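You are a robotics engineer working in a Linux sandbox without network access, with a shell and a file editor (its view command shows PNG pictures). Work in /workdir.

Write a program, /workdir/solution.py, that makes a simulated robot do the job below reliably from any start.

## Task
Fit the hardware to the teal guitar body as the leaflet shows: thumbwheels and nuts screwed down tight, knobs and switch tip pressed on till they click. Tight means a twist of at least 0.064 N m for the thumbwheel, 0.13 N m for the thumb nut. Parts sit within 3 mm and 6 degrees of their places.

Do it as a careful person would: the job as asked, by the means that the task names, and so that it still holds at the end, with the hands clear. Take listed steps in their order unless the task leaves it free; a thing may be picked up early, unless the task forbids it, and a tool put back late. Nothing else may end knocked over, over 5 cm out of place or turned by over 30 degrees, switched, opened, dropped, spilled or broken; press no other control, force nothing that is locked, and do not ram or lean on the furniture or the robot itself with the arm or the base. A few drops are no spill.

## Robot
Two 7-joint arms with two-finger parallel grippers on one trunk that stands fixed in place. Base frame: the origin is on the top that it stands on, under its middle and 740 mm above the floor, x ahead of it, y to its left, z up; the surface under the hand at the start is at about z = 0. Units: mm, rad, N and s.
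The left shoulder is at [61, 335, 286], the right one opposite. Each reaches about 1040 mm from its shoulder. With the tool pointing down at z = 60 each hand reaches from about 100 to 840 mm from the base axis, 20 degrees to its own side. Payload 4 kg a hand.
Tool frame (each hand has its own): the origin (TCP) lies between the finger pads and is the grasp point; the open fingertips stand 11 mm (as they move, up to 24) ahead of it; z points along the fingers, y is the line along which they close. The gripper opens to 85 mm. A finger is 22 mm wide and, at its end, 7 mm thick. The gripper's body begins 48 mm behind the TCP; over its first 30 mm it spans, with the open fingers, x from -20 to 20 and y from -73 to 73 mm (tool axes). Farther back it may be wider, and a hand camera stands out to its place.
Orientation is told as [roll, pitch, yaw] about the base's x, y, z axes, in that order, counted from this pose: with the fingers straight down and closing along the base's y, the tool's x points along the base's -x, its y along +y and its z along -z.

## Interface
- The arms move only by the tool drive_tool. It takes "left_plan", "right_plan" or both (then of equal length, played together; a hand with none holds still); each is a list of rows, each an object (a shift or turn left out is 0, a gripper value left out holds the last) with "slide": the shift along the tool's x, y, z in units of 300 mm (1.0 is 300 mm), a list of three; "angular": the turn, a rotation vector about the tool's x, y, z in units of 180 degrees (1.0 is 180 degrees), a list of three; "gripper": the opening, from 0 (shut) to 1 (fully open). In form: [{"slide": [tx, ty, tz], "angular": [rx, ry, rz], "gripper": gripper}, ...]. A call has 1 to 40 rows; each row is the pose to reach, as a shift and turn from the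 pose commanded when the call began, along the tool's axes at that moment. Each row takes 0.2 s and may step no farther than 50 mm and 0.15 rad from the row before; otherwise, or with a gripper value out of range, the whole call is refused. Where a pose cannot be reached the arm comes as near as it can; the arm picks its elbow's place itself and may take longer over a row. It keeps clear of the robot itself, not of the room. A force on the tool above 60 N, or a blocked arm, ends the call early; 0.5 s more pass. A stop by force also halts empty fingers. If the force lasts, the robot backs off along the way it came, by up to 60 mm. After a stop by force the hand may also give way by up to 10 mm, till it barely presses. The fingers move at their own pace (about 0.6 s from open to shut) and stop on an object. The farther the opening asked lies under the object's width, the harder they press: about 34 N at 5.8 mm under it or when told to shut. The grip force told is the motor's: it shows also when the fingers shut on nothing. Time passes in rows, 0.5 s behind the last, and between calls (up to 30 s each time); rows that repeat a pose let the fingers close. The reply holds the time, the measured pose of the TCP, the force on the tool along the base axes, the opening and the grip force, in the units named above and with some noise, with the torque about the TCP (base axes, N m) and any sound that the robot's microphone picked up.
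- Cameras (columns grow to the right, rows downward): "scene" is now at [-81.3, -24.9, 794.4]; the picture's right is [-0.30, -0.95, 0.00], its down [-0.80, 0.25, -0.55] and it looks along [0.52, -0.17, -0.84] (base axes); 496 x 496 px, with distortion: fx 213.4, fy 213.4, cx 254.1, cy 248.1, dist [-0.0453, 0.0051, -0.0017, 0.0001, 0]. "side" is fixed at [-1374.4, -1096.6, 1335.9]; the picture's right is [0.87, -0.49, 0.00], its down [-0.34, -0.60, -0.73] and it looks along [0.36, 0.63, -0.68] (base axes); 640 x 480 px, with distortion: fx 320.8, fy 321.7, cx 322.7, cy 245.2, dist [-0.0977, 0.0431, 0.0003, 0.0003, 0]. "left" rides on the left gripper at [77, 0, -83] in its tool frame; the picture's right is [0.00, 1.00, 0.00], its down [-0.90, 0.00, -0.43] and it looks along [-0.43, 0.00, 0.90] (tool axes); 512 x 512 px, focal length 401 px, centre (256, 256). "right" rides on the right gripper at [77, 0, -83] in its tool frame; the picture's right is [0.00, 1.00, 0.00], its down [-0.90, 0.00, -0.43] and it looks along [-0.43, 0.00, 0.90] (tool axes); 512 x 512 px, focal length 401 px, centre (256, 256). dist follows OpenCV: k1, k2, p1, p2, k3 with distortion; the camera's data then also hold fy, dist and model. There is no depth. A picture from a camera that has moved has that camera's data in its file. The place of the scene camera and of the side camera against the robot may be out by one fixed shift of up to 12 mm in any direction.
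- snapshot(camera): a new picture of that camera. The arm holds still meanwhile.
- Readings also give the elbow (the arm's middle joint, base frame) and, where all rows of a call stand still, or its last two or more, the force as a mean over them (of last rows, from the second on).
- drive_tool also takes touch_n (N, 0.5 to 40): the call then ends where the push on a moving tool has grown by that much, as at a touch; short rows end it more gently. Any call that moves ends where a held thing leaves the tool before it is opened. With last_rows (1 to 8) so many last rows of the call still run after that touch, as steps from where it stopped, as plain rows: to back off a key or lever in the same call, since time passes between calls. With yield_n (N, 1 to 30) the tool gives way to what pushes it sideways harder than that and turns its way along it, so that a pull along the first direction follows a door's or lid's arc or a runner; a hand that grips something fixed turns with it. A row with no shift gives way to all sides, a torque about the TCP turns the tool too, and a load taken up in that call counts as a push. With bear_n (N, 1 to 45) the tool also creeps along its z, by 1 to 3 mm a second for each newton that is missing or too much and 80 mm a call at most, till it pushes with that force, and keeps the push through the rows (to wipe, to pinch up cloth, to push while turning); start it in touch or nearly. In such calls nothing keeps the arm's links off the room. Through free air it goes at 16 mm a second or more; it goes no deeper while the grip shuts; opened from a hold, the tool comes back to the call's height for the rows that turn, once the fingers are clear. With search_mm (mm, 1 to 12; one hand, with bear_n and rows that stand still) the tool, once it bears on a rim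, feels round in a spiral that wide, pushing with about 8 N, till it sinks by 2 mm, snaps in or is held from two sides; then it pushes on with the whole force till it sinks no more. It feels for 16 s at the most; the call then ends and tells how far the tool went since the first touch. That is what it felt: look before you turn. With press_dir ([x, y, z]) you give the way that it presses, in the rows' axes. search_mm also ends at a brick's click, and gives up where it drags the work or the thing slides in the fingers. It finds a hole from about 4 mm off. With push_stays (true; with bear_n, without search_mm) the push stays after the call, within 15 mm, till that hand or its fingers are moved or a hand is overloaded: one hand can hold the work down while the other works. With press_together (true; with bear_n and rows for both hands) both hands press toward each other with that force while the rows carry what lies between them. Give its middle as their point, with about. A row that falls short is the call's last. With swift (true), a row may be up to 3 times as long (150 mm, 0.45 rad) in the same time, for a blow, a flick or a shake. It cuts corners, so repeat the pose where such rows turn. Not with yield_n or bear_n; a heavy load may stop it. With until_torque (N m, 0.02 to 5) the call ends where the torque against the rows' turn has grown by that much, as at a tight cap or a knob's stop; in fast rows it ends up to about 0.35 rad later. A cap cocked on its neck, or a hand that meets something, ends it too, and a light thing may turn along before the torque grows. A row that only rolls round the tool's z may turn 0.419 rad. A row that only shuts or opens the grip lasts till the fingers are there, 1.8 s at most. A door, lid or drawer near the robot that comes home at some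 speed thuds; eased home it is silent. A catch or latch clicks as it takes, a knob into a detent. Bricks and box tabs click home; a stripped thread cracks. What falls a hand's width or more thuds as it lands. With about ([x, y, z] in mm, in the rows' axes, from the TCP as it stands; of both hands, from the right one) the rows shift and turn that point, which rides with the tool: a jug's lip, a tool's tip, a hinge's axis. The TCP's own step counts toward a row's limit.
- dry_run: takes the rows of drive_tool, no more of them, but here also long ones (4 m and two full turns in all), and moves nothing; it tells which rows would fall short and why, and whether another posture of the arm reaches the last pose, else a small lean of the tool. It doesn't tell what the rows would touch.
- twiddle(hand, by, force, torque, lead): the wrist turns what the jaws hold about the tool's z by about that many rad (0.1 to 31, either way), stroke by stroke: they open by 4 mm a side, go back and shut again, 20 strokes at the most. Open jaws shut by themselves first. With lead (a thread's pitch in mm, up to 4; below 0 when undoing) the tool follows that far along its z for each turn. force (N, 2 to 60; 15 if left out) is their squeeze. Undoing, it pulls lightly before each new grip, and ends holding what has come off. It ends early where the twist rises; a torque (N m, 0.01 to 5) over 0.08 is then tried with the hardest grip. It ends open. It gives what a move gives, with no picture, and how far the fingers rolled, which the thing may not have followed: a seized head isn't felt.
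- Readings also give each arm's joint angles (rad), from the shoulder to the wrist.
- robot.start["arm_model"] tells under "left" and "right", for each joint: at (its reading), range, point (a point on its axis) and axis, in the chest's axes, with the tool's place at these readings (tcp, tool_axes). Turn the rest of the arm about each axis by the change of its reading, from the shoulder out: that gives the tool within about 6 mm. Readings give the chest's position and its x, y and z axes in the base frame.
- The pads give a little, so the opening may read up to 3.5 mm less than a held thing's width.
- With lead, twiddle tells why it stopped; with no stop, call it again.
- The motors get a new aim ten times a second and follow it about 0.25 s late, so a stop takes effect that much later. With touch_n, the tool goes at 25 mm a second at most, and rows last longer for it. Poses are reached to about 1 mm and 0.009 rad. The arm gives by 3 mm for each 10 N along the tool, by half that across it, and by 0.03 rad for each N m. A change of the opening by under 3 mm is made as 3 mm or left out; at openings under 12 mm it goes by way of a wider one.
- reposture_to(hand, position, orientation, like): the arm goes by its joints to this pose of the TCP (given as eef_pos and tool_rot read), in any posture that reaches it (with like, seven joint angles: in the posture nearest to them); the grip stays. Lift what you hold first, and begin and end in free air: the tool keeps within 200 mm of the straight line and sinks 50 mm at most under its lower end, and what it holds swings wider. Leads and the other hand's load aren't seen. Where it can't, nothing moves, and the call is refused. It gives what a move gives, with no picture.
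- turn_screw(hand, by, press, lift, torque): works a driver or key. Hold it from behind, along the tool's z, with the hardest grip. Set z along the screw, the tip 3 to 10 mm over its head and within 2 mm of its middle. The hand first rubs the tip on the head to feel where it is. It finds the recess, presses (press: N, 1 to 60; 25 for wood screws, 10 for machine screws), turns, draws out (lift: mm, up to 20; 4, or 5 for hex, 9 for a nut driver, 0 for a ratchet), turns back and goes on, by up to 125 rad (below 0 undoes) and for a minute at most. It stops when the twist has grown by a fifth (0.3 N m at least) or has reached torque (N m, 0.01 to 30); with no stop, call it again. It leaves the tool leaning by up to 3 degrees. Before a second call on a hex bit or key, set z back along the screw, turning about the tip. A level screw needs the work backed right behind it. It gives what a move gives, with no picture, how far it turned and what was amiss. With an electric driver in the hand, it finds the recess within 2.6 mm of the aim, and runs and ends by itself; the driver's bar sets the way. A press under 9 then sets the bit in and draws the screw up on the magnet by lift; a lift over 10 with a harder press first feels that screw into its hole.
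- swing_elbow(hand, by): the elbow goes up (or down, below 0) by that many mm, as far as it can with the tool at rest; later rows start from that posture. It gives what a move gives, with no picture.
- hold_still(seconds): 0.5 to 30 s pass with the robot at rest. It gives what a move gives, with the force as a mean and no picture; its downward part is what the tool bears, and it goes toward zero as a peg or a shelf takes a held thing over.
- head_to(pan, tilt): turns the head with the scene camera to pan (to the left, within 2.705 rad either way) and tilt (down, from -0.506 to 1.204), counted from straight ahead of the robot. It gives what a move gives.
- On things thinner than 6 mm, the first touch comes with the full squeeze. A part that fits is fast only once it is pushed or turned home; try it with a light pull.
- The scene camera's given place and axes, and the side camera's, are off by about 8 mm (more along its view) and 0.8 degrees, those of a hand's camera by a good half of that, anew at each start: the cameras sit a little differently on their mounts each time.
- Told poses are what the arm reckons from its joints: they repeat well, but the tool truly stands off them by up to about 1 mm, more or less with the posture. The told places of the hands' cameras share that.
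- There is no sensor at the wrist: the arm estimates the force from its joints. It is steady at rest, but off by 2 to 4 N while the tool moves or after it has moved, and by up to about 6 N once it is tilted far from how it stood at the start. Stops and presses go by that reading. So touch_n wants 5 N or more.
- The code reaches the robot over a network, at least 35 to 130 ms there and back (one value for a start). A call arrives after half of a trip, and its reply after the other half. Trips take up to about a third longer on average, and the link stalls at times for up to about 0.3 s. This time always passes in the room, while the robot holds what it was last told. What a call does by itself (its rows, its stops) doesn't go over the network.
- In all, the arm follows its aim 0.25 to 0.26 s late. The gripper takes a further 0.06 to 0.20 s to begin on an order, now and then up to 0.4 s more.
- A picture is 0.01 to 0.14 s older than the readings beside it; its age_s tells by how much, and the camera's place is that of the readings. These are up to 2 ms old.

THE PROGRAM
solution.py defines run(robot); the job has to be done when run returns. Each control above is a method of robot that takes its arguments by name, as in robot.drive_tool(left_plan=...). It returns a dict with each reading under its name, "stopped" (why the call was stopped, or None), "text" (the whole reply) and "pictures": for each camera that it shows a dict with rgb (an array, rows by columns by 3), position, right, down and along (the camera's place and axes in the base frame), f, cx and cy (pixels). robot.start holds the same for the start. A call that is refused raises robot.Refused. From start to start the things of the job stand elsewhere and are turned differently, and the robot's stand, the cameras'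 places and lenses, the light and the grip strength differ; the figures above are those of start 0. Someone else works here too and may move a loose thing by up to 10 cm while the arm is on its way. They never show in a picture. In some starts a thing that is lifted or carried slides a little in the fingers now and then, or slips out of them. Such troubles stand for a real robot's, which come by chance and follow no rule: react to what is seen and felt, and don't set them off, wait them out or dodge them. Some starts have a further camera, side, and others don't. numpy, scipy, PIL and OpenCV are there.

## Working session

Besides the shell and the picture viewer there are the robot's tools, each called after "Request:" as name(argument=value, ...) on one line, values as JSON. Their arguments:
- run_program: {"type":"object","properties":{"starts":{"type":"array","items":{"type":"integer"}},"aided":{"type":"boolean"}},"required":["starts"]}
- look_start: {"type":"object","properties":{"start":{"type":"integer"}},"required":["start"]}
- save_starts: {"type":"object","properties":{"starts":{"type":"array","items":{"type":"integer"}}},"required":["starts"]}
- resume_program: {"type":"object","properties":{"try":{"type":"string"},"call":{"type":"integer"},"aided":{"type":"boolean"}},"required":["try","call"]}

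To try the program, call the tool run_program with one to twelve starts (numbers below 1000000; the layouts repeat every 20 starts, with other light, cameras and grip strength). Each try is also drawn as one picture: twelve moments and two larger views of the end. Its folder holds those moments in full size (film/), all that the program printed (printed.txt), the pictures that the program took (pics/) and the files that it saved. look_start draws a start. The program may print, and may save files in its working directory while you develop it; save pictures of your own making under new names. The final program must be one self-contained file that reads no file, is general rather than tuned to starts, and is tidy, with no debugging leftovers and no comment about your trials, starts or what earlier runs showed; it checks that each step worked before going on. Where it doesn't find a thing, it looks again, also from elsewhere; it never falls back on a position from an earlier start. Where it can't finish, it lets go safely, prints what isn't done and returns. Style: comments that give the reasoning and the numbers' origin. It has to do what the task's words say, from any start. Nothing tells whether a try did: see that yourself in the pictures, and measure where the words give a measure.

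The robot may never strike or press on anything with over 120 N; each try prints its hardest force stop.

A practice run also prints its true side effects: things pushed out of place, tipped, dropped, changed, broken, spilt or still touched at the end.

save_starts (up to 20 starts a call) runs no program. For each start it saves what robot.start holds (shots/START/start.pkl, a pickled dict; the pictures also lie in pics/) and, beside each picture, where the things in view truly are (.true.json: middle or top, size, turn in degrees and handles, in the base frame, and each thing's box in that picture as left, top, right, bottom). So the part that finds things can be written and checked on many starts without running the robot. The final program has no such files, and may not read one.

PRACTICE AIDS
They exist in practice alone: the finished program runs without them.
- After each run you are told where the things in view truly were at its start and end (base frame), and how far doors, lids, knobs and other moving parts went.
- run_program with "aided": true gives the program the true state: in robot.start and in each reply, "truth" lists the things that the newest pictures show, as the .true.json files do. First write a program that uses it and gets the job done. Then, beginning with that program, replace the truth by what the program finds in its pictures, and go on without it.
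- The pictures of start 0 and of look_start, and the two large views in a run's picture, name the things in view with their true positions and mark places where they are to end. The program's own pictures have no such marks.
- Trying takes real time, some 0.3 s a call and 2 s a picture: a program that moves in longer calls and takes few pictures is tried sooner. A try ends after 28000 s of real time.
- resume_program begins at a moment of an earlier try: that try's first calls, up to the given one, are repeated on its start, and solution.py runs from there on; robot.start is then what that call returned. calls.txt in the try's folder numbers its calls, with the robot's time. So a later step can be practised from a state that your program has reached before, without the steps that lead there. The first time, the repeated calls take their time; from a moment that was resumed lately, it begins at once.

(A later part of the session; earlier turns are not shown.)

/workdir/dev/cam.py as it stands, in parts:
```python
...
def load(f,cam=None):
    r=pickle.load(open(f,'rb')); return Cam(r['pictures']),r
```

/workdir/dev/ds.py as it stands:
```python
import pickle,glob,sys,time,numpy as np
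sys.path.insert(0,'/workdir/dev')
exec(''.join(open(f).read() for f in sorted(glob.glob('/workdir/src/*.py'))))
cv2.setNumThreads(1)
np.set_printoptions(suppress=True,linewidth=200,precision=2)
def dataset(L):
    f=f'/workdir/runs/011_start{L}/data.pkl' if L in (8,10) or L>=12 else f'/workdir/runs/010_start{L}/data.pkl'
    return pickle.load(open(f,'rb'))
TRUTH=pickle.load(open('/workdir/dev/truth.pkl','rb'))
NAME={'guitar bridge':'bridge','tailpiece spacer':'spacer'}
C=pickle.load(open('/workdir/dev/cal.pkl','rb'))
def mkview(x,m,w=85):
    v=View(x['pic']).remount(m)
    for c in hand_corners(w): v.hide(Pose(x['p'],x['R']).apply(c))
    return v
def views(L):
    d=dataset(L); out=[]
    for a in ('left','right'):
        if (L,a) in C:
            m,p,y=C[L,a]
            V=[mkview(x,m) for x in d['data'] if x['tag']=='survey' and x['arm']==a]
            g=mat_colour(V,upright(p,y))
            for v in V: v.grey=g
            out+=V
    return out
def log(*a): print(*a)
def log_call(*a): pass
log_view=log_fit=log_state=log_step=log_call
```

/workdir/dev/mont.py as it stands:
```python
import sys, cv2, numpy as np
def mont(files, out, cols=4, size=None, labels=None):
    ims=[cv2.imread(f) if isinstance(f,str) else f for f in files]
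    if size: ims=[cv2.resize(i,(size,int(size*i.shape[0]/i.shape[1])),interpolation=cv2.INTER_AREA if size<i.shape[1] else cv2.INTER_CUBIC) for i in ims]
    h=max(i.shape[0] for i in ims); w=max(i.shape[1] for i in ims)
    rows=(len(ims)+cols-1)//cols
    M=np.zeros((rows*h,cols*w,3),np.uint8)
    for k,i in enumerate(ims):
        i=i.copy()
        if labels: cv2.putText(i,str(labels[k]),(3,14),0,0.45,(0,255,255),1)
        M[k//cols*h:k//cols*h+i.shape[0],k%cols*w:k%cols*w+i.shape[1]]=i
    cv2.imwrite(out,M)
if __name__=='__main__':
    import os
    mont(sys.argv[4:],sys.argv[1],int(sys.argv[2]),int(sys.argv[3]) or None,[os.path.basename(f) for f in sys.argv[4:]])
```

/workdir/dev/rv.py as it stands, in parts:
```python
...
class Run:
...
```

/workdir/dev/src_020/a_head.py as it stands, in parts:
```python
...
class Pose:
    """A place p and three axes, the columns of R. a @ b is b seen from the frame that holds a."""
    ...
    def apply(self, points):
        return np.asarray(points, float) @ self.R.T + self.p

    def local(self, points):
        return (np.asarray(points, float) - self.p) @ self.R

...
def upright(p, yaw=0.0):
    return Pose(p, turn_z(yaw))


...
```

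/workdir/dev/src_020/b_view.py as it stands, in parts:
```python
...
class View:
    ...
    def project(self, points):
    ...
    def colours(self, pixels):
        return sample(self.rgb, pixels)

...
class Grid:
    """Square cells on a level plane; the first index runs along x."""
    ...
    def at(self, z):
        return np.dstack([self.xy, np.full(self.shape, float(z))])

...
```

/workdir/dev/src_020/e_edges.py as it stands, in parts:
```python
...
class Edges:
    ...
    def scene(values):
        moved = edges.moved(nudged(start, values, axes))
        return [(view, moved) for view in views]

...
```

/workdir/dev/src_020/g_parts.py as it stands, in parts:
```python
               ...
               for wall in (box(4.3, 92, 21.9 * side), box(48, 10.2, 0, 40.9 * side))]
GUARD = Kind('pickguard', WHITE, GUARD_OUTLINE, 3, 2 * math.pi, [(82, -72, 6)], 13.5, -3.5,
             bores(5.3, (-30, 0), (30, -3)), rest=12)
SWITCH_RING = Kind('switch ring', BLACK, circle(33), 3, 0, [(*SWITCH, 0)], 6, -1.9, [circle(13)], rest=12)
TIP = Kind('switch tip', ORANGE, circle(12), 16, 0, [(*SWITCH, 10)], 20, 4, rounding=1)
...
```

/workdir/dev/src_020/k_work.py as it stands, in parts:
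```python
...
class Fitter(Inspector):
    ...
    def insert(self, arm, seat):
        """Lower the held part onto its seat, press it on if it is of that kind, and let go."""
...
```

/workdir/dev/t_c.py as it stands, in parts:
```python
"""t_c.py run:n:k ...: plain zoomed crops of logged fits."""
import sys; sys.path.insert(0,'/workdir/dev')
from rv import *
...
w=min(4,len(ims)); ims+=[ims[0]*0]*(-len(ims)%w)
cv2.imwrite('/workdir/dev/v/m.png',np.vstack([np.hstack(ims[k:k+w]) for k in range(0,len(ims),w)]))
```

```bash
cd /workdir; cat > dev/t_rest.py <<'E'
import sys; sys.path.insert(0,'/workdir/dev')
from rv import *
ims=[]
for name,ns in (('020_start25',(107,108)),('020_start35',(263,264)),('020_start33',(97,98))):
    R=Run(name)
    g=[Pose(f[1],f[2]) for f in R.fits if f[3]=='pickguard'][0]
    sr=[Pose(p,Rm) for k,p,Rm in R.state['parts'] if k=='switch ring'][0]
    print(name,g.p,np.degrees(g.yaw),'ring in guard frame',g.local(sr.p))
    fr=upright(g.p*[1,1,0],g.yaw)
    grid=Grid((-70,-30),(130,30),0.25)
    for z in (g.p[2]-9,g.p[2]):
        row=[]
        for n in ns:
            v=R[n]; im=v.colours(v.project(fr.apply(grid.at(z))))[...,::-1].transpose(1,0,2)[::-1].astype(np.uint8).copy()
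            for x in range(-60,130,20): cv2.line(im,((x+70)*4,0),((x+70)*4,10),(0,255,255)); cv2.putText(im,str(x),((x+70)*4-8,22),0,.35,(0,255,255))
            for y in range(-20,21,10): cv2.line(im,(0,(30-y)*4),(800,(30-y)*4),(255,255,0) if y==0 else (120,120,0),1) if y%20==0 else None
            row.append(im)
        ims.append(np.hstack(row))
cv2.imwrite('/workdir/dev/v/m.png',np.vstack(ims))
E
python dev/t_rest.py; python - <<'E'
import json,glob
for f in sorted(glob.glob('/workdir/shots/*/pics/*scene.true.json'))[:20]:
    d=json.load(open(f)); d=d if isinstance(d,list) else d.get('things',d)
    print(f.split('/')[3],[(t['name'],t.get('centre') or t.get('top'),t.get('size'),t.get('yaw')) for t in d if any(k in t['name'] for k in ('guard','switch ring','rest','rack','stand'))])
E
```

```text
020_start25 [ 475.84 -323.34   14.13] -88.91593502319365 ring in guard frame [99.16 -7.96 -0.13]
020_start35 [ 441.4  -273.35    2.  ] -93.06712322417789 ring in guard frame [100.34   8.93  12.  ]
020_start33 [ 503.49 -483.8    13.74] -75.73769746696279 ring in guard frame [99.17 -1.24 -1.74]
0 [('pickguard', [540.0, -419.0, 14.0], [110.0, 47.0, 3.0], -88.0), ('switch ring', [543.0, -520.0, 14.0], [33.0, 33.0, 3.0], -88.0)]
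1 [('pickguard', [416.0, -463.0, 16.0], [110.0, 47.0, 3.0], -99.0), ('switch ring', [399.0, -562.0, 16.0], [33.0, 33.0, 3.0], -99.0)]
10 [('pickguard', [476.0, -440.0, 15.0], [110.0, 47.0, 3.0], -87.0), ('switch ring', [481.0, -541.0, 14.0], [33.0, 33.0, 3.0], -87.0)]
11 [('pickguard', [388.0, -415.0, 16.0], [110.0, 47.0, 3.0], -69.0), ('switch ring', [424.0, -510.0, 16.0], [33.0, 33.0, 3.0], -69.0)]
12 [('pickguard', [412.0, -600.0, 16.0], [110.0, 47.0, 3.0], -113.0), ('switch ring', [373.0, -694.0, 16.0], [33.0, 33.0, 3.0], -113.0)]
13 [('pickguard', [502.0, -483.0, 16.0], [110.0, 47.0, 3.0], -76.0), ('switch ring', [526.0, -581.0, 16.0], [33.0, 33.0, 3.0], -76.0)]
14 [('pickguard', [423.0, -537.0, 16.0], [110.0, 47.0, 3.0], -84.0), ('switch ring', [434.0, -638.0, 16.0], [33.0, 33.0, 3.0], -84.0)]
15 [('pickguard', [451.0, -273.0, 16.0], [110.0, 47.0, 3.0], -93.0), ('switch ring', [446.0, -374.0, 16.0], [33.0, 33.0, 3.0], -93.0)]
16 [('pickguard', [483.0, -294.0, 16.0], [110.0, 47.0, 3.0], -90.0), ('switch ring', [483.0, -395.0, 16.0], [33.0, 33.0, 3.0], -90.0)]
17 [('pickguard', [441.0, -194.0, 16.0], [110.0, 47.0, 3.0], -69.0), ('switch ring', [477.0, -288.0, 16.0], [33.0, 33.0, 3.0], -69.0)]
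18 [('pickguard', [504.0, -389.0, 16.0], [110.0, 47.0, 3.0], -98.0), ('switch ring', [490.0, -489.0, 16.0], [33.0, 33.0, 3.0], -98.0)]
19 [('pickguard', [411.0, -230.0, 16.0], [110.0, 47.0, 3.0], -91.0), ('switch ring', [409.0, -331.0, 16.0], [33.0, 33.0, 3.0], -91.0)]
2 [('pickguard', [483.0, -294.0, 16.0], [110.0, 47.0, 3.0], -90.0), ('switch ring', [483.0, -395.0, 16.0], [33.0, 33.0, 3.0], -90.0)]
3 [('pickguard', [486.0, -312.0, 16.0], [110.0, 47.0, 3.0], -87.0), ('switch ring', [492.0, -413.0, 16.0], [33.0, 33.0, 3.0], -87.0)]
4 [('pickguard', [492.0, -400.0, 16.0], [110.0, 47.0, 3.0], -90.0), ('switch ring', [493.0, -501.0, 16.0], [33.0, 33.0, 3.0], -90.0)]
5 [('pickguard', [472.0, -322.0, 16.0], [110.0, 47.0, 3.0], -91.0), ('switch ring', [470.0, -423.0, 16.0], [33.0, 33.0, 3.0], -91.0)]
6 [('pickguard', [578.0, -402.0, 14.0], [110.0, 47.0, 3.0], -111.0), ('switch ring', [541.0, -496.0, 14.0], [33.0, 33.0, 3.0], -111.0)]
7 [('pickguard', [483.0, -694.0, 16.0], [110.0, 47.0, 3.0], -90.0)]
8 [('pickguard', [518.0, -396.0, 15.0], [110.0, 47.0, 3.0], -62.0), ('switch ring', [564.0, -486.0, 14.0], [33.0, 33.0, 3.0], -62.0)]
9 [('pickguard', [536.0, -291.0, 15.0], [110.0, 47.0, 3.0], -117.0), ('switch ring', [490.0, -380.0, 17.0], [33.0, 33.0, 3.0], -117.0)]
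```

View /workdir/dev/v/m.png

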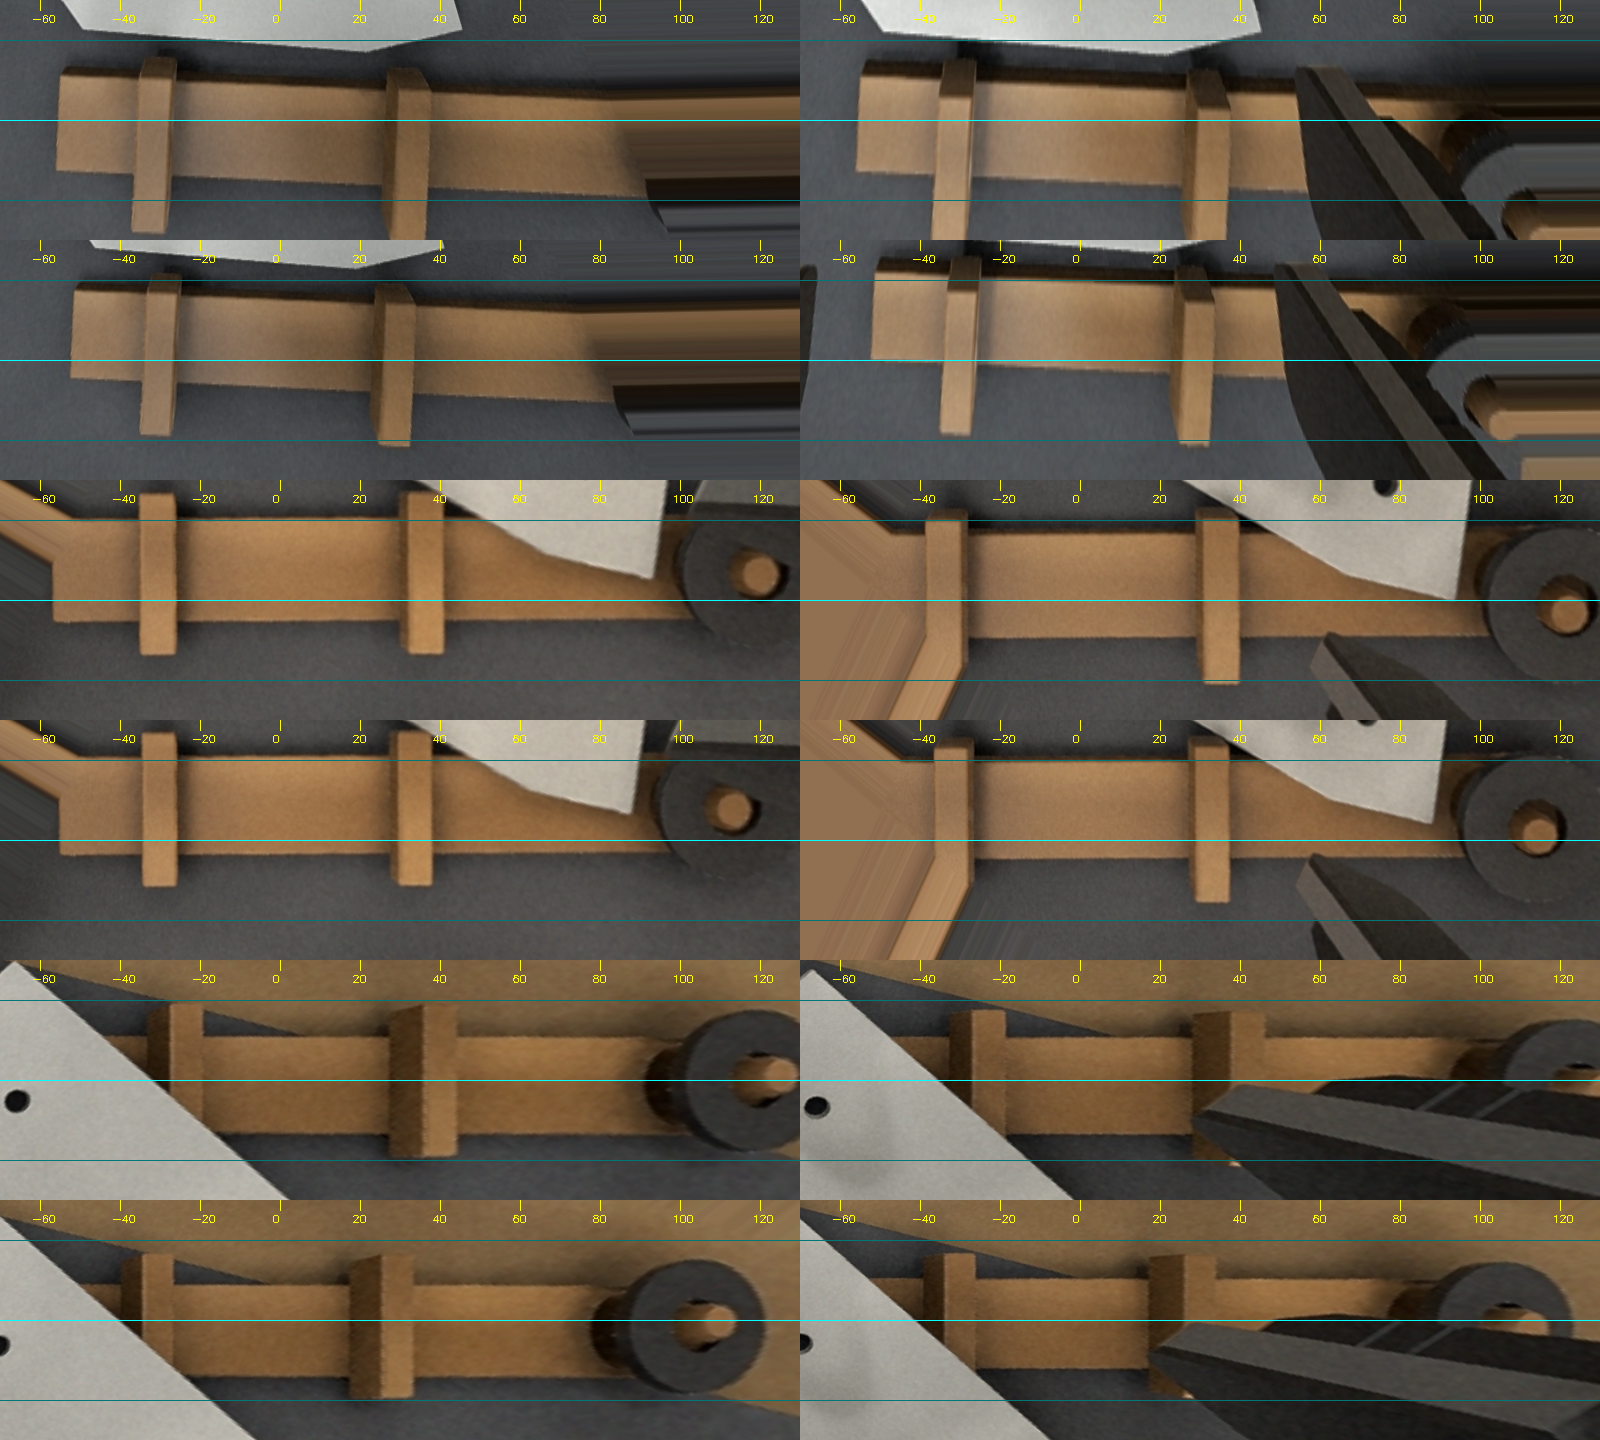

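```bash
cd /workdir; grep -h -o "The [a-z ]* is not at" runs/01[3-9]_start*/printed.txt | sort | uniq -c; grep -E "is not at" runs/01[3-9]_start*/printed.txt | grep -E "guard|switch ring" | cut -c1-120; echo; grep -h -E "move (pickguard|switch ring)" runs/019_start*/log.txt | awk '{print $4,$5,$6,$7,$8,$9,$10,$11,$12,$13}' | cut -c1-70 | sort; echo; grep -B3 -A4 " floor " runs/0{16,17,18,19,20}_start*/log.txt | grep -E "move | floor |shut |held " | sed 's/runs.//; s/.log.txt//; s/_start/:/' | cut -c1-165 | head -70
```

```text
     26 The bridge is not at
      1 The bridge pickup is not at
      2 The neck pickup is not at
     65 The pickguard is not at
     59 The pickup ring is not at
      7 The switch tip is not at
      1 The tailpiece is not at
      1 The thumb nut is not at
     18 The thumbwheel is not at
     10 The tone knob is not at
      1 The volume knob is not at
runs/015_start19/printed.txt:The pickguard is not at [ 200. -346.]; looking for it.
runs/015_start8/printed.txt:The pickguard is not at [ 695. -396.]; looking for it.
runs/015_start8/printed.txt:The pickguard is not at [ 695. -396.]; looking for it.
runs/015_start8/printed.txt:The pickguard is not at [ 695. -397.]; looking for it.
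runs/015_start8/printed.txt:The pickguard is not at [ 695. -397.]; looking for it.
runs/015_start8/printed.txt:The pickguard is not at [ 681. -658.]; looking for it.
runs/015_start8/printed.txt:The pickguard is not at [ 671. -394.]; looking for it.
runs/015_start8/printed.txt:The pickguard is not at [ 681. -658.]; looking for it.
runs/015_start8/printed.txt:The pickguard is not at [ 685. -393.]; looking for it.
runs/015_start8/printed.txt:The pickguard is not at [ 674. -651.]; looking for it.
runs/015_start8/printed.txt:The pickguard is not at [619. 674.]; looking for it.
runs/015_start8/printed.txt:The pickguard is not at [ 675. -658.]; looking for it.
runs/016_start20/printed.txt:The pickguard is not at [ 541. -418.]; looking for it.
runs/016_start20/printed.txt:The pickguard is not at [ 678. -653.]; looking for it.
runs/016_start20/printed.txt:The pickguard is not at [616. 675.]; looking for it.
runs/016_start20/printed.txt:The pickguard is not at [ 679. -656.]; looking for it.
runs/016_start27/printed.txt:The pickguard is not at [ 512. -701.]; looking for it.
runs/016_start27/printed.txt:The pickguard is not at [ 511. -702.]; looking for it.
runs/016_start27/printed.txt:The pickguard is not at [ 511. -705.]; looking for it.
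runs/016_start27/printed.txt:The pickguard is not at [ 510. -692.]; looking for it.
runs/016_start27/printed.txt:The pickguard is not at [ 511. -707.]; looking for it.
runs/016_start27/printed.txt:The pickguard is not at [ 510. -692.]; looking for it.
runs/016_start27/printed.txt:The pickguard is not at [ 685. -952.]; looking for it.
runs/016_start27/printed.txt:The pickguard is not at [ 511. -700.]; looking for it.
runs/016_start29/printed.txt:The pickguard is not at [ 388. -164.]; looking for it.
runs/016_start29/printed.txt:The pickguard is not at [ 679. -558.]; looking for it.
runs/016_start29/printed.txt:The pickguard is not at [ 382. -194.]; looking for it.
runs/016_start29/printed.txt:The pickguard is not at [ 380. -193.]; looking for it.
runs/016_start29/printed.txt:The pickguard is not at [ 679. -558.]; looking for it.
runs/016_start29/printed.txt:The pickguard is not at [ 379. -193.]; looking for it.
runs/016_start31/printed.txt:The pickguard is not at [ 390. -416.]; looking for it.
runs/016_start31/printed.txt:The pickguard is not at [ 416. -402.]; looking for it.
runs/016_start31/printed.txt:The pickguard is not at [ 415. -402.]; looking for it.
runs/016_start31/printed.txt:The pickguard is not at [ 410. -393.]; looking for it.
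runs/016_start31/printed.txt:The pickguard is not at [ 410. -394.]; looking for it.
runs/016_start31/printed.txt:The pickguard is not at [ 678. -606.]; looking for it.
runs/016_start31/printed.txt:The pickguard is not at [565. 100.]; looking for it.
runs/016_start31/printed.txt:The pickguard is not at [563. 107.]; looking for it.
runs/016_start31/printed.txt:The pickguard is not at [ 678. -606.]; looking for it.
runs/016_start31/printed.txt:The pickguard is not at [566. 109.]; looking for it.
runs/016_start37/printed.txt:The pickguard is not at [ 444. -195.]; looking for it.
runs/016_start37/printed.txt:The pickguard is not at [ 462. -188.]; looking for it.
runs/016_start37/printed.txt:The pickguard is not at [ 473. -183.]; looking for it.
runs/016_start37/printed.txt:The pickguard is not at [ 473. -183.]; looking for it.
runs/016_start39/printed.txt:The pickguard is not at [ 413. -230.]; looking for it.
runs/016_start39/printed.txt:The pickguard is not at [ 439. -230.]; looking for it.
runs/016_start39/printed.txt:The pickguard is not at [ 472. -224.]; looking for it.
runs/016_start39/printed.txt:The pickguard is not at [ 470. -225.]; looking for it.
runs/016_start39/printed.txt:The pickguard is not at [ 628. -507.]; looking for it.
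runs/016_start39/printed.txt:The pickguard is not at [ 476. -246.]; looking for it.
runs/019_start51/printed.txt:The pickguard is not at [ 279. -120.]; looking for it.
runs/019_start51/printed.txt:The pickguard is not at [ 279. -120.]; looking for it.
runs/019_start51/printed.txt:The pickguard is not at [ 277. -111.]; looking for it.
runs/019_start51/printed.txt:The pickguard is not at [ 278. -111.]; looking for it.
runs/019_start51/printed.txt:The pickguard is not at [278. -97.]; looking for it.
runs/019_start51/printed.txt:The pickguard is not at [280. -77.]; looking for it.
runs/019_start51/printed.txt:The pickguard is not at [ 279. -120.]; looking for it.
runs/019_start51/printed.txt:The pickguard is not at [ 279. -120.]; looking for it.
runs/019_start51/printed.txt:The pickguard is not at [279. -91.]; looking for it.
runs/019_start51/printed.txt:The pickguard is not at [ 680. -609.]; looking for it.
runs/019_start51/printed.txt:The pickguard is not at [ 279. -121.]; looking for it.
runs/019_start51/printed.txt:The pickguard is not at [ 278. -121.]; looking for it.
runs/019_start51/printed.txt:The pickguard is not at [ 278. -111.]; looking for it.
runs/019_start51/printed.txt:The pickguard is not at [ 278. -111.]; looking for it.
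runs/019_start51/printed.txt:The pickguard is not at [280. -91.]; looking for it.

pickguard left cost 2.63 w 47 lean 0.0 from [
pickguard left cost 2.65 w 47 lean 0.0 from [
pickguard left cost 4.01 w 42.8 lean 0.15 from [
pickguard left cost 4.25 w 45.4 lean -0.15 from [277.74
pickguard left cost 4.34 w 45.4 lean 0.15 from [279.22
pickguard left cost 4.37 w 45.4 lean 0.15 from [279.94
pickguard left cost 4.4 w 45.4 lean 0.15 from [279.6
pickguard left cost 4.42 w 45.4 lean 0.15 from [279.17
pickguard left cost 4.93 w 45.4 lean -0.15 from [
pickguard right cost 2.02 w 42.8 lean 0.0 from [
pickguard right cost 2.06 w 42.8 lean 0.0 from [
pickguard right cost 2.27 w 42.8 lean 0.0 from [
pickguard right cost 2.38 w 42.8 lean 0.0 from [
pickguard right cost 2.71 w 47 lean 0.0 from [
pickguard right cost 2.71 w 47 lean 0.0 from [
pickguard right cost 2.74 w 42.8 lean 0.0 from [
pickguard right cost 2.98 w 42.8 lean 0.0 from [
pickguard right cost 3.21 w 42.8 lean -0.15 from [
pickguard right cost 3.43 w 42.8 lean -0.15 from [
pickguard right cost 3.46 w 42.8 lean -0.15 from [
pickguard right cost 3.46 w 42.8 lean -0.3 from [
pickguard right cost 3.71 w 42.8 lean -0.15 from [
pickguard right cost 4.1 w 45.4 lean -0.15 from [279.75
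pickguard right cost 4.21 w 45.4 lean 0.0 from [
pickguard right cost 4.33 w 42.8 lean -0.6 from [
pickguard right cost 4.33 w 42.8 lean -0.6 from [
pickguard right cost 4.76 w 47 lean 0.0 from [
pickguard right cost 5.33 w 45.4 lean 0.0 from [
pickguard right cost 5.33 w 45.4 lean 0.0 from [
pickguard right cost 8.97 w 42.8 lean -0.6 from [
switch ring right cost 0.8 w 33.28 lean 0.0 from
switch ring right cost 1.22 w 33.28 lean 0.0 from
switch ring right cost 1.22 w 33.28 lean 0.0 from
switch ring right cost 1.23 w 33.28 lean 0.0 from
switch ring right cost 1.23 w 33.28 lean 0.0 from
switch ring right cost 1.24 w 33.28 lean 0.0 from
switch ring right cost 1.25 w 33.28 lean 0.0 from
switch ring right cost 1.25 w 33.28 lean 0.0 from
switch ring right cost 1.26 w 33.28 lean 0.0 from
switch ring right cost 1.42 w 33.28 lean 0.0 from
switch ring right cost 1.56 w 33.28 lean 0.0 from
switch ring right cost 1.86 w 33.28 lean 0.0 from

017:20:   263 #33 TOUCH left asked 85 width 85.0 height 11.0 model 10.9 diff 0.1 lift -0.5 floor 2.0 [372.   216.23]
017:20:   271 #33 TOUCH left asked 55 width 55.2 height 20.2 model 19.91 diff 0.29 lift 1.0 floor 2.0 [372.   216.23]
017:20:   280 #33 TOUCH left asked 45 width 45.3 height 22.1 model 21.68 diff 0.42 lift -0.6 floor 2.0 [372.   216.23]
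017:20:   290 #33 TOUCH left asked 25 width 25.3 height 24.2 model 23.8 diff 0.4 lift 0.5 floor 2.0 [372.   216.23]
017:20:   298 #33 TOUCH left asked 0 width 0.0 height 24.1 model 23.89 diff 0.21 lift 1.0 floor 2.0 [372.   216.23]
017:20:   320 #33 TOUCH right asked 70 width 70.4 height 16.1 model 16.09 diff 0.01 lift 1.5 floor 2.0 [ 456.   -359.77]
017:20:   329 #33 TOUCH right asked 48 width 48.3 height 21.3 model 21.2 diff 0.1 lift 1.0 floor 2.0 [ 456.   -359.77]
017:20:   339 #33 TOUCH right asked 35 width 35.2 height 23.0 model 22.99 diff 0.01 lift -0.3 floor 2.0 [ 456.   -359.77]
017:20:   349 #33 TOUCH right asked 15 width 15.2 height 24.2 model 24.17 diff 0.03 lift 0.1 floor 2.0 [ 456.   -359.77]
017:20:   358 #33 TOUCH right asked 0 width 0.0 height 23.8 model 23.89 diff -0.09 lift 0.3 floor 2.0 [ 456.   -359.77]
017:20-   383 #36 held pickguard [ 0.2   0.28 -1.72] [-0.77  0.6  -0.5 ] [0.75] | [-0.23  0.32 -2.07] [ 0.03  1.5  -0.57] [0.78] |
017:21:   261 #33 TOUCH left asked 85 width 85.0 height 10.7 model 10.9 diff -0.2 lift 4.2 floor 2.0 [468.   323.17]
017:21:   270 #33 TOUCH left asked 55 width 55.1 height 19.9 model 19.93 diff -0.03 lift 1.2 floor 2.0 [468.   323.17]
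017:21:   280 #33 TOUCH left asked 45 width 45.2 height 21.7 model 21.7 diff 0.0 lift 0.5 floor 2.0 [468.   323.17]
017:21:   288 #33 TOUCH left asked 25 width 25.2 height 23.7 model 23.8 diff -0.1 lift -0.2 floor 2.0 [468.   323.17]
017:21:   297 #33 TOUCH left asked 0 width 0.0 height 24.0 model 23.89 diff 0.11 lift 1.1 floor 2.0 [468.   323.17]
017:21:   317 #33 TOUCH right asked 70 width 70.5 height 16.1 model 16.06 diff 0.04 lift 1.9 floor 2.0 [ 492.   -360.83]
017:21:   326 #33 TOUCH right asked 48 width 48.4 height 21.2 model 21.18 diff 0.02 lift 1.2 floor 2.0 [ 492.   -360.83]
017:21:   336 #33 TOUCH right asked 35 width 35.1 height 23.1 model 23.0 diff 0.1 lift -0.2 floor 2.0 [ 492.   -360.83]
017:21:   345 #33 TOUCH right asked 15 width 15.1 height 24.3 model 24.18 diff 0.12 lift -0.6 floor 2.0 [ 492.   -360.83]
017:21:   354 #33 TOUCH right asked 0 width 0.0 height 24.1 model 23.89 diff 0.21 lift 0.0 floor 2.0 [ 492.   -360.83]
017:21-   378 #36 held pickguard [-0.26 -0.17  0.75] [ 0.07  0.44 -0.  ] [0.77] | [-0.29 -0.15  0.74] [0.35 0.75 0.02] [0.78] |
017:23:   261 #33 TOUCH left asked 85 width 85.0 height 10.7 model 10.9 diff -0.2 lift -0.9 floor 2.0 [336.  352.5]
017:23:   269 #33 TOUCH left asked 55 width 55.4 height 19.8 model 19.87 diff -0.07 lift 0.4 floor 2.0 [336.  352.5]
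017:23:   278 #33 TOUCH left asked 45 width 45.2 height 21.5 model 21.7 diff -0.2 lift 0.2 floor 2.0 [336.  352.5]
017:23:   288 #33 TOUCH left asked 25 width 25.4 height 23.6 model 23.79 diff -0.19 lift -0.6 floor 2.0 [336.  352.5]
017:23:   297 #33 TOUCH left asked 0 width 0.0 height 23.7 model 23.89 diff -0.19 lift 0.2 floor 2.0 [336.  352.5]
017:23:   319 #33 TOUCH right asked 70 width 70.6 height 16.3 model 16.03 diff 0.27 lift 0.6 floor 2.0 [ 420.  -247.5]
017:23:   327 #33 TOUCH right asked 48 width 48.0 height 21.3 model 21.25 diff 0.05 lift -0.2 floor 2.0 [ 420.  -247.5]
017:23:   335 #33 TOUCH right asked 35 width 35.1 height 23.1 model 23.0 diff 0.1 lift -1.4 floor 2.0 [ 420.  -247.5]
017:23:   345 #33 TOUCH right asked 15 width 15.2 height 24.3 model 24.17 diff 0.13 lift -0.5 floor 2.0 [ 420.  -247.5]
017:23:   353 #33 TOUCH right asked 0 width 0.0 height 24.0 model 23.89 diff 0.11 lift 0.2 floor 2.0 [ 420.  -247.5]
017:25:   279 #33 TOUCH left asked 85 width 85.0 height 10.9 model 10.9 diff 0.0 lift 1.9 floor 2.0 [480.   303.69]
017:25:   287 #33 TOUCH left asked 55 width 55.1 height 19.9 model 19.93 diff -0.03 lift 0.8 floor 2.0 [480.   303.69]
017:25:   296 #33 TOUCH left asked 45 width 45.5 height 21.9 model 21.65 diff 0.25 lift -0.4 floor 2.0 [480.   303.69]
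017:25:   306 #33 TOUCH left asked 25 width 25.5 height 23.9 model 23.79 diff 0.11 lift -0.4 floor 2.0 [480.   303.69]
017:25:   314 #33 TOUCH left asked 0 width 0.0 height 24.0 model 23.89 diff 0.11 lift -1.7 floor 2.0 [480.   303.69]
017:25:   336 #33 TOUCH right asked 70 width 70.5 height 16.6 model 16.06 diff 0.54 lift 0.9 floor 2.0 [ 396.   -248.31]
017:25:   345 #33 TOUCH right asked 48 width 48.1 height 21.4 model 21.23 diff 0.17 lift 1.8 floor 2.0 [ 396.   -248.31]
017:25:   355 #33 TOUCH right asked 35 width 35.1 height 23.3 model 23.0 diff 0.3 lift 0.7 floor 2.0 [ 396.   -248.31]
017:25:   364 #33 TOUCH right asked 15 width 15.1 height 24.4 model 24.18 diff 0.22 lift 0.4 floor 2.0 [ 396.   -248.31]
017:25:   372 #33 TOUCH right asked 0 width 0.0 height 24.2 model 23.89 diff 0.31 lift 0.1 floor 2.0 [ 396.   -248.31]
017:25-   398 #36 held pickguard [-0.12  0.09 -0.91] [-0.17  0.38 -1.04] [0.92] | [-0.12  0.08 -0.93] [ 0.06  0.56 -1.04] [0.92] |
017:26:   256 #33 TOUCH left asked 85 width 85.0 height 11.0 model 10.9 diff 0.1 lift 0.1 floor 2.0 [396.   204.85]
017:26:   265 #33 TOUCH left asked 55 width 55.0 height 20.1 model 19.95 diff 0.15 lift 2.0 floor 2.0 [396.   204.85]
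017:26:   275 #33 TOUCH left asked 45 width 45.1 height 21.8 model 21.71 diff 0.09 lift 0.6 floor 2.0 [396.   204.85]
017:26:   284 #33 TOUCH left asked 25 width 25.3 height 23.7 model 23.8 diff -0.1 lift -0.4 floor 2.0 [396.   204.85]
017:26:   293 #33 TOUCH left asked 0 width 0.0 height 24.0 model 23.89 diff 0.11 lift -0.6 floor 2.0 [396.   204.85]
017:26:   314 #33 TOUCH right asked 70 width 70.1 height 16.3 model 16.18 diff 0.12 lift 0.8 floor 2.0 [ 324.   -335.15]
017:26:   323 #33 TOUCH right asked 48 width 48.3 height 21.5 model 21.2 diff 0.3 lift 0.6 floor 2.0 [ 324.   -335.15]
017:26:   331 #33 TOUCH right asked 35 width 35.2 height 23.1 model 22.99 diff 0.11 lift 0.2 floor 2.0 [ 324.   -335.15]
017:26:   341 #33 TOUCH right asked 15 width 15.4 height 24.2 model 24.17 diff 0.03 lift -0.7 floor 2.0 [ 324.   -335.15]
017:26:   350 #33 TOUCH right asked 0 width 0.0 height 23.8 model 23.89 diff -0.09 lift -0.2 floor 2.0 [ 324.   -335.15]
017:30:   263 #33 TOUCH left asked 85 width 85.0 height 11.2 model 10.9 diff 0.3 lift 1.1 floor 2.0 [372.  213.3]
017:30:   272 #33 TOUCH left asked 55 width 55.2 height 20.5 model 19.91 diff 0.59 lift 0.7 floor 2.0 [372.  213.3]
017:30:   280 #33 TOUCH left asked 45 width 45.1 height 22.3 model 21.71 diff 0.59 lift 0.3 floor 2.0 [372.  213.3]
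017:30:   289 #33 TOUCH left asked 25 width 25.3 height 24.5 model 23.8 diff 0.7 lift 0.0 floor 2.0 [372.  213.3]
017:30:   297 #33 TOUCH left asked 0 width 0.0 height 24.6 model 23.89 diff 0.71 lift 0.6 floor 2.0 [372.  213.3]
017:30:   318 #33 TOUCH right asked 70 width 70.1 height 16.3 model 16.18 diff 0.12 lift 0.5 floor 2.0 [ 396.  -410.7]
017:30:   327 #33 TOUCH right asked 48 width 48.3 height 21.3 model 21.2 diff 0.1 lift -0.6 floor 2.0 [ 396.  -410.7]
017:30:   335 #33 TOUCH right asked 35 width 35.2 height 22.8 model 22.99 diff -0.19 lift -0.5 floor 2.0 [ 396.  -410.7]
017:30:   344 #33 TOUCH right asked 15 width 15.2 height 24.2 model 24.17 diff 0.03 lift -0.7 floor 2.0 [ 396.  -410.7]
017:30:   356 #33 TOUCH right asked 0 width 0.0 height 24.0 model 23.89 diff 0.11 lift -0.1 floor 2.0 [ 396.  -410.7]
017:30-   381 #36 held pickguard [-0.25  0.39 -0.97] [-4.23 -0.33  0.21] [0.93] | [-0.23  0.37 -1.02] [-4.42 -0.32  0.2 ] [0.94] |
017:32:   262 #33 TOUCH left asked 85 width 85.0 height 11.0 model 10.9 diff 0.1 lift 0.9 floor 2.0 [432.   173.24]
017:32:   271 #33 TOUCH left asked 55 width 55.2 height 20.0 model 19.91 diff 0.09 lift -0.7 floor 2.0 [432.   173.24]
017:32:   279 #33 TOUCH left asked 45 width 45.1 height 21.8 model 21.71 diff 0.09 lift 0.2 floor 2.0 [432.   173.24]
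017:32:   288 #33 TOUCH left asked 25 width 25.2 height 24.0 model 23.8 diff 0.2 lift 2.3 floor 2.0 [432.   173.24]
017:32:   297 #33 TOUCH left asked 0 width 0.0 height 23.9 model 23.89 diff 0.01 lift 1.2 floor 2.0 [432.   173.24]
017:32:   320 #33 TOUCH right asked 70 width 70.3 height 16.3 model 16.12 diff 0.18 lift 1.8 floor 2.0 [192.    -6.76]
```

```bash
cd /workdir; grep -E "move (pickguard|switch ring)|#[0-9]+ floor |shut .* of (4[257]|33)\.?|held (pickguard|switch)|seat (pickguard|switch)|searched|TROUBLE.*(guard|switch ring)" runs/0{19_start51,20_start2?,20_start3?}/log.txt | sed 's/runs.0//; s/.log.txt//; s/_start/:/; s/  */ /g; s/pickguard/G/; s/switch ring/S/; s/|.*//' | grep -v "no hand had" | cut -c1-118 | awk '/ floor /{p=4; print prev} /move /{prev=$0} p>0{print; p--}' | head -120
```

```text
20:21: 945 #95 move G right cost 3.21 w 42.8 lean -0.15 from [ 360.12 -372.75 3.5 ] to [ 277.43 -170.74 51.18]
20:21: 968 #97 floor [ 0.38 -0.2 -0.97] 0.4
20:21: 970 #97 shut 41.6 of 42.8 moved [ 0.18 -0.1 0.13] lift 3.5
20:21: 984 #99 held G [-0.22 -0.18 -4.71] [ 0.33 0. -0.07] [0.35] 
20:21: 1001 #99 searched [ 0.06 4.4 -2.73] depth 2.78 force [1.4 0.2 1.2]
20:21: 1039 #103 move G right cost 4.22 w 42.8 lean -0.6 from [ 361.11 -367.53 3.5 ] to [ 277.51 -170.41 51.29]
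20:21: 1064 #105 floor [-0.07 -0.26 -1.54] -1.6
20:21: 1070 #105 shut 41.6 of 42.8 moved [ 0.13 0.14 -0.34] lift 2.9
20:21: 1673 #163 move S right cost 1.55 w 33.28 lean 0.0 from [ 399.63 -562.77 13.5 ] to [ 433.55 -240.3 45.29]
20:21: 1673 #163 move S right cost 1.55 w 33.28 lean 0.0 from [ 399.63 -562.77 13.5 ] to [ 433.55 -240.3 45.29]
20:21: 1691 #165 floor [-0.49 -0.09 -3.59] -0.8
20:21: 1693 #165 shut 30.4 of 33.28 moved [-0.39 -0.09 -3.39] lift 2.5
20:21: 1721 #167 move S right cost 1.25 w 33.28 lean 0.0 from [ 399.57 -564.39 13.5 ] to [ 433.55 -240.3 45.29]
20:21: 1721 #167 move S right cost 1.25 w 33.28 lean 0.0 from [ 399.57 -564.39 13.5 ] to [ 433.55 -240.3 45.29]
20:21: 1741 #169 floor [-0.28 0.23 -2.9 ] 0.0
20:21: 1743 #169 shut 32.0 of 33.28 moved [-0.28 0.23 -2.8 ] lift 2.2
20:21: 1754 #171 held S [-0.15 0.58 -0.28] [-0. 0.02 0. ] [0.85] 
20:21: 1772 #173 seat S off [-0.26 0.25 -0.65] angle 0.0 match [0.9 0.83]
20:23: 1800 #196 move S right cost 1.53 w 33.28 lean 0.0 from [ 491.96 -411.9 15.5 ] to [ 433.43 -139.24 45.51]
20:23: 1819 #198 floor [ 0.26 0.49 -2.8 ] -1.1
20:23: 1821 #198 shut 30.8 of 33.28 moved [ 0.26 0.49 -2.9 ] lift 1.2
20:23: 2585 #286 held switch tip [-0.08 -0. -0.06] [ 0. -0. -0.] [0.51] 
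20:23: 2636 #289 held switch tip [-0.37 0.52 -0.51] [-0. -0.02 -0. ] [0.86] 
20:25: 1625 #171 move S right cost 1.52 w 33.28 lean 0.0 from [ 469.76 -422.63 15.5 ] to [ 433.27 -140.38 45.24]
20:25: 1643 #173 floor [ 0.41 0.22 -2.54] -1.3
20:25: 1645 #173 shut 31.9 of 33.28 moved [ 0.41 0.22 -2.54] lift 0.4
20:25: 1670 #175 move S right cost 1.55 w 33.28 lean 0.0 from [ 398.39 -258.58 3.5 ] to [ 433.27 -140.38 45.24]
20:25: 1670 #175 move S right cost 1.55 w 33.28 lean 0.0 from [ 398.39 -258.58 3.5 ] to [ 433.27 -140.38 45.24]
20:25: 1693 #177 floor [ 0.48 -0.34 -0.75] 5.0
20:25: 1697 #177 shut 32.8 of 33.28 moved [ 0.48 -0.14 -0.35] lift 4.8
20:25: 1706 #179 held S [-0.15 0.39 -0.25] [-0. 0.07 -0. ] [0.84] 
20:25: 1722 #181 seat S off [0.18 0.18 0.77] angle 0.0 match [0.92 0.83]
20:26: 1377 #160 move S right cost 1.53 w 33.28 lean 0.0 from [ 541.93 -493.99 13.5 ] to [ 432.37 -239.08 45.7 ]
20:26: 1396 #162 floor [-0.03 0.28 -2.78] 0.5
20:26: 1398 #162 shut 32.6 of 33.28 moved [ 0.07 0.28 -2.68] lift 1.2
20:26: 1424 #164 move S right cost 4.31 w 33.28 lean 0.09 from [ 531.31 -505.86 6.31] to [ 384. -431.11 2. ]
20:26: 1449 #166 shut 30.4 of 33.28 moved [-0.1 -0.16 -0.02] lift 0.7
20:26: 1462 #167 move S right cost 1.59 w 33.28 lean 0.0 from [ 384.72 -431.02 3.5 ] to [ 432.37 -239.08 45.7 ]
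20:26: 1481 #169 floor [ 0.55 0.4 -0.79] 0.0
20:26: 1483 #169 shut 30.4 of 33.28 moved [0.55 0.2 0.01] lift 2.7
20:26: 1510 #171 move S right cost 1.71 w 33.28 lean 0.0 from [ 381.91 -355.31 3.5 ] to [ 432.37 -239.08 45.7 ]
20:26: 1510 #171 move S right cost 1.71 w 33.28 lean 0.0 from [ 381.91 -355.31 3.5 ] to [ 432.37 -239.08 45.7 ]
20:26: 1531 #173 floor [ 0.33 -0.06 -0.89] 5.2
20:26: 1536 #173 shut 30.4 of 33.28 moved [ 0.73 -0.16 0.01] lift 4.8
20:26: 1545 #175 held S [-0.05 -0.3 -0.03] [-0. 0.25 0. ] [0.87] 
20:26: 1562 #177 seat S off [-0.32 -1.65 -0.39] angle 0.0 match [0.87 0.8 ]
20:32: 1603 #174 move G right cost 4.32 w 42.8 lean -0.6 from [ 264.28 -559.29 3.5 ] to [ 226.46 -319.76 51.8 ]
20:32: 1626 #176 floor [ 0.17 -0. -2.36] 2.1
20:32: 1628 #176 shut 41.7 of 42.8 moved [ 0.47 -0.5 -1.26] lift 6.7
20:32: 1656 #178 move G right cost 4.53 w 42.8 lean -0.45 from [ 258.21 -496.62 3.5 ] to [ 226.46 -319.76 51.8 ]
20:32: 1678 #180 TROUBLE the fingers met something 13 mm above the grip on the G
20:32: 1684 #180 move G right cost 5.32 w 45.4 lean -0.15 from [ 259.12 -496.21 4.35] to [ 288. -522.73 2. ]
20:32: 1706 #182 floor [ 0.12 -0.43 -2.84] 0.2
20:32: 1708 #182 shut 44.5 of 45.4 moved [-0.08 -0.43 -1.74] lift 4.2
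20:32: 1715 #183 held G [-0.17 0.01 -0.08] [-0.01 0.43 -0.38] [0.93] 
20:32: 1721 #183 move G right cost 4.32 w 42.8 lean -0.6 from [ 288.53 -522.8 3.5 ] to [ 226.46 -319.76 51.8 ]
20:32: 1721 #183 move G right cost 4.32 w 42.8 lean -0.6 from [ 288.53 -522.8 3.5 ] to [ 226.46 -319.76 51.8 ]
20:32: 1743 #185 floor [ 0.15 -0.79 -2.15] 5.1
20:32: 1747 #185 shut 41.7 of 42.8 moved [ 0.95 -1.19 -1.35] lift 9.6
20:32: 1758 #187 held G [-0.26 -0.25 -0.34] [ 0.02 -0.17 0.13] [0.88] 
20:32: 1779 #189 seat G off [0.58 0.56 4.38] angle 18.2 match [0.93 0.92]
20:32: 1982 #202 move G left cost 4.21 w 42.8 lean 0.0 from [564.5 185.67 1.5 ] to [ 227.03 -320.55 52.16]
20:32: 2015 #204 floor [ 0.3 -0.23 -0.65] 0.6
20:32: 2017 #204 shut 42.8 of 42.8 moved [ 0.4 -0.13 -0.05] lift 2.2
20:32: 2031 #206 held G [-0.38 0.18 0.9 ] [-0.45 0.11 0.02] [0.72] 
20:32: 2044 #206 searched [ 0.01 0.23 -8.35] depth 8.85 force [ 0. 0.9 -0.7]
20:32: 2057 #209 move S right cost 1.55 w 33.28 lean 0.0 from [ 372.04 -694.77 15.5 ] to [ 383.58 -390.03 45.86]
20:32: 2085 #211 floor [ 0.02 0.14 -2.93] -0.7
20:32: 2087 #211 shut 30.5 of 33.28 moved [ 0.02 0.14 -2.93] lift 1.7
20:32: 2111 #213 move S right cost 1.85 w 33.28 lean 0.0 from [ 361.16 -470.45 3.5 ] to [ 383.58 -390.03 45.86]
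20:32: 2111 #213 move S right cost 1.85 w 33.28 lean 0.0 from [ 361.16 -470.45 3.5 ] to [ 383.58 -390.03 45.86]
20:32: 2133 #215 floor [ 0.53 0.3 -0.86] -0.3
20:32: 2135 #215 shut 32.8 of 33.28 moved [ 0.73 0.1 -0.46] lift 3.4
20:32: 2159 #217 move S right cost 3.49 w 33.28 lean -0.3 from [ 358.66 -461.13 3.5 ] to [ 383.58 -390.03 45.86]
20:32: 2159 #217 move S right cost 3.49 w 33.28 lean -0.3 from [ 358.66 -461.13 3.5 ] to [ 383.58 -390.03 45.86]
20:32: 2185 #219 floor [ 0.3 -0.37 0.56] 0.3
20:32: 2187 #219 shut 0.0 of 33.28 moved [-1.3 0.93 3.36] lift 9.7
20:32: 2187 #219 TROUBLE the fingers shut to 0 mm on a S of 33 mm
20:32: 2296 #233 move S right cost 2.58 w 33.28 lean 0.0 from [ 365.3 -463.57 3.73] to [ 383.58 -390.03 45.86]
20:32: 2296 #233 move S right cost 2.58 w 33.28 lean 0.0 from [ 365.3 -463.57 3.73] to [ 383.58 -390.03 45.86]
20:32: 2312 #235 floor [ 0.35 0.44 -1.94] 1.2
20:32: 2314 #235 shut 31.9 of 33.28 moved [ 0.35 -0.26 -1.44] lift 6.4
20:32: 2325 #237 held S [-0.16 0.5 -2.05] [ 0. 0.03 -0. ] [0.75] 
20:32: 2341 #239 seat S off [ 0.11 -0.13 -0.03] angle 0.0 match [0.85 0.81]
20:33: 1492 #175 move S right cost 1.57 w 33.28 lean 0.0 from [ 526.71 -580.22 13.5 ] to [ 433.16 -338.85 45.85]
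20:33: 1512 #177 floor [ 0.22 0.38 -3.01] 0.3
20:33: 1514 #177 shut 32.9 of 33.28 moved [ 0.22 0.38 -2.91] lift 0.7
20:33: 1540 #179 move S right cost 6.35 w 33.28 lean -0.15 from [ 423.95 -430.54 3.5 ] to [ 433.16 -338.85 45.85]
20:33: 1540 #179 move S right cost 6.35 w 33.28 lean -0.15 from [ 423.95 -430.54 3.5 ] to [ 433.16 -338.85 45.85]
20:33: 1563 #181 floor [ 0.21 -0.37 -0.9 ] 4.8
20:33: 1569 #181 shut 0.0 of 33.28 moved [ 2.81 -0.77 3.2 ] lift 1.8
20:33: 1569 #181 TROUBLE the fingers shut to 0 mm on a S of 33 mm
20:33: 1628 #188 move S right cost 8.29 w 33.28 lean -0.3 from [ 423.87 -428.87 3.45] to [ 433.16 -338.85 45.85]
20:33: 1628 #188 move S right cost 8.29 w 33.28 lean -0.3 from [ 423.87 -428.87 3.45] to [ 433.16 -338.85 45.85]
20:33: 1651 #190 floor [ 0.19 -0.29 -1.8 ] 3.4
20:33: 1657 #190 shut 0.0 of 33.28 moved [ 1.49 -1.39 1.8 ] lift 9.1
20:33: 1657 #190 TROUBLE the fingers shut to 0 mm on a S of 33 mm
20:33: 1662 #190 move S right cost 9.82 w 33.28 lean -0.3 from [ 424.05 -428.74 3.8 ] to [ 433.16 -338.85 45.85]
20:33: 1662 #190 move S right cost 9.82 w 33.28 lean -0.3 from [ 424.05 -428.74 3.8 ] to [ 433.16 -338.85 45.85]
20:33: 1684 #192 floor [ 0.37 0.37 -1.34] 2.9
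20:33: 1686 #192 shut 0.0 of 33.28 moved [ 1.47 -1.73 2.16] lift 12.5
20:33: 1686 #192 TROUBLE the fingers shut to 0 mm on a S of 33 mm
20:33: 2160 #246 held switch tip [ 0.21 -0.8 1.35] [-0. 0.07 0. ] [0.76] 
20:35: 2410 #256 move G right cost 3.77 w 42.8 lean 0.15 from [ 487.81 -320.42 5.76] to [276.92 -69.89 51.82]
20:35: 2431 #258 floor [-0.04 -0.37 -4.37] 0.4
20:35: 2434 #258 shut 42.4 of 42.8 moved [-0.34 -0.27 -3.67] lift 3.1
20:35: 2460 #260 move G right cost 3.79 w 45.4 lean 0.0 from [ 487.16 -318.83 3.5 ] to [ 408. -283.5 2. ]
20:35: 2489 #262 TROUBLE the fingers met something 7 mm above the grip on the G
20:35: 2493 #262 move G right cost 3.68 w 47 lean 0.0 from [ 487.02 -318.37 5.09] to [ 588. -307.5 0. ]
20:35: 2520 #264 floor [ 0.53 -0.02 -0.14] 2.9
20:35: 2527 #264 shut 0.0 of 47 moved [1.73 0.48 1.96] lift 7.4
20:35: 2527 #264 TROUBLE the fingers shut to 0 mm on a G of 47 mm
20:35: 2533 #264 move G right cost 4.05 w 45.4 lean -0.45 from [ 487.1 -318.59 5.62] to [ 408. -283.5 2. ]
20:35: 2553 #266 move G right cost 3.68 w 47 lean 0.0 from [ 500.19 -323.09 3.5 ] to [ 588. -307.5 0. ]
20:35: 2583 #268 floor [-0.48 0.32 2.03] 3.0
20:35: 2590 #268 shut 0.0 of 47 moved [ 1.32 -0.08 4.63] lift 6.4
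20:35: 2590 #268 TROUBLE the fingers shut to 0 mm on a G of 47 mm
20:35: 2941 #317 move S right cost 1.53 w 33.28 lean 0.0 from [ 444.95 -374.03 15.5 ] to [ 433.07 -139.56 45.82]
20:35: 2941 #317 move S right cost 1.53 w 33.28 lean 0.0 from [ 444.95 -374.03 15.5 ] to [ 433.07 -139.56 45.82]
20:35: 2963 #319 floor [ 0.3 0.13 -2.7 ] 1.4
```

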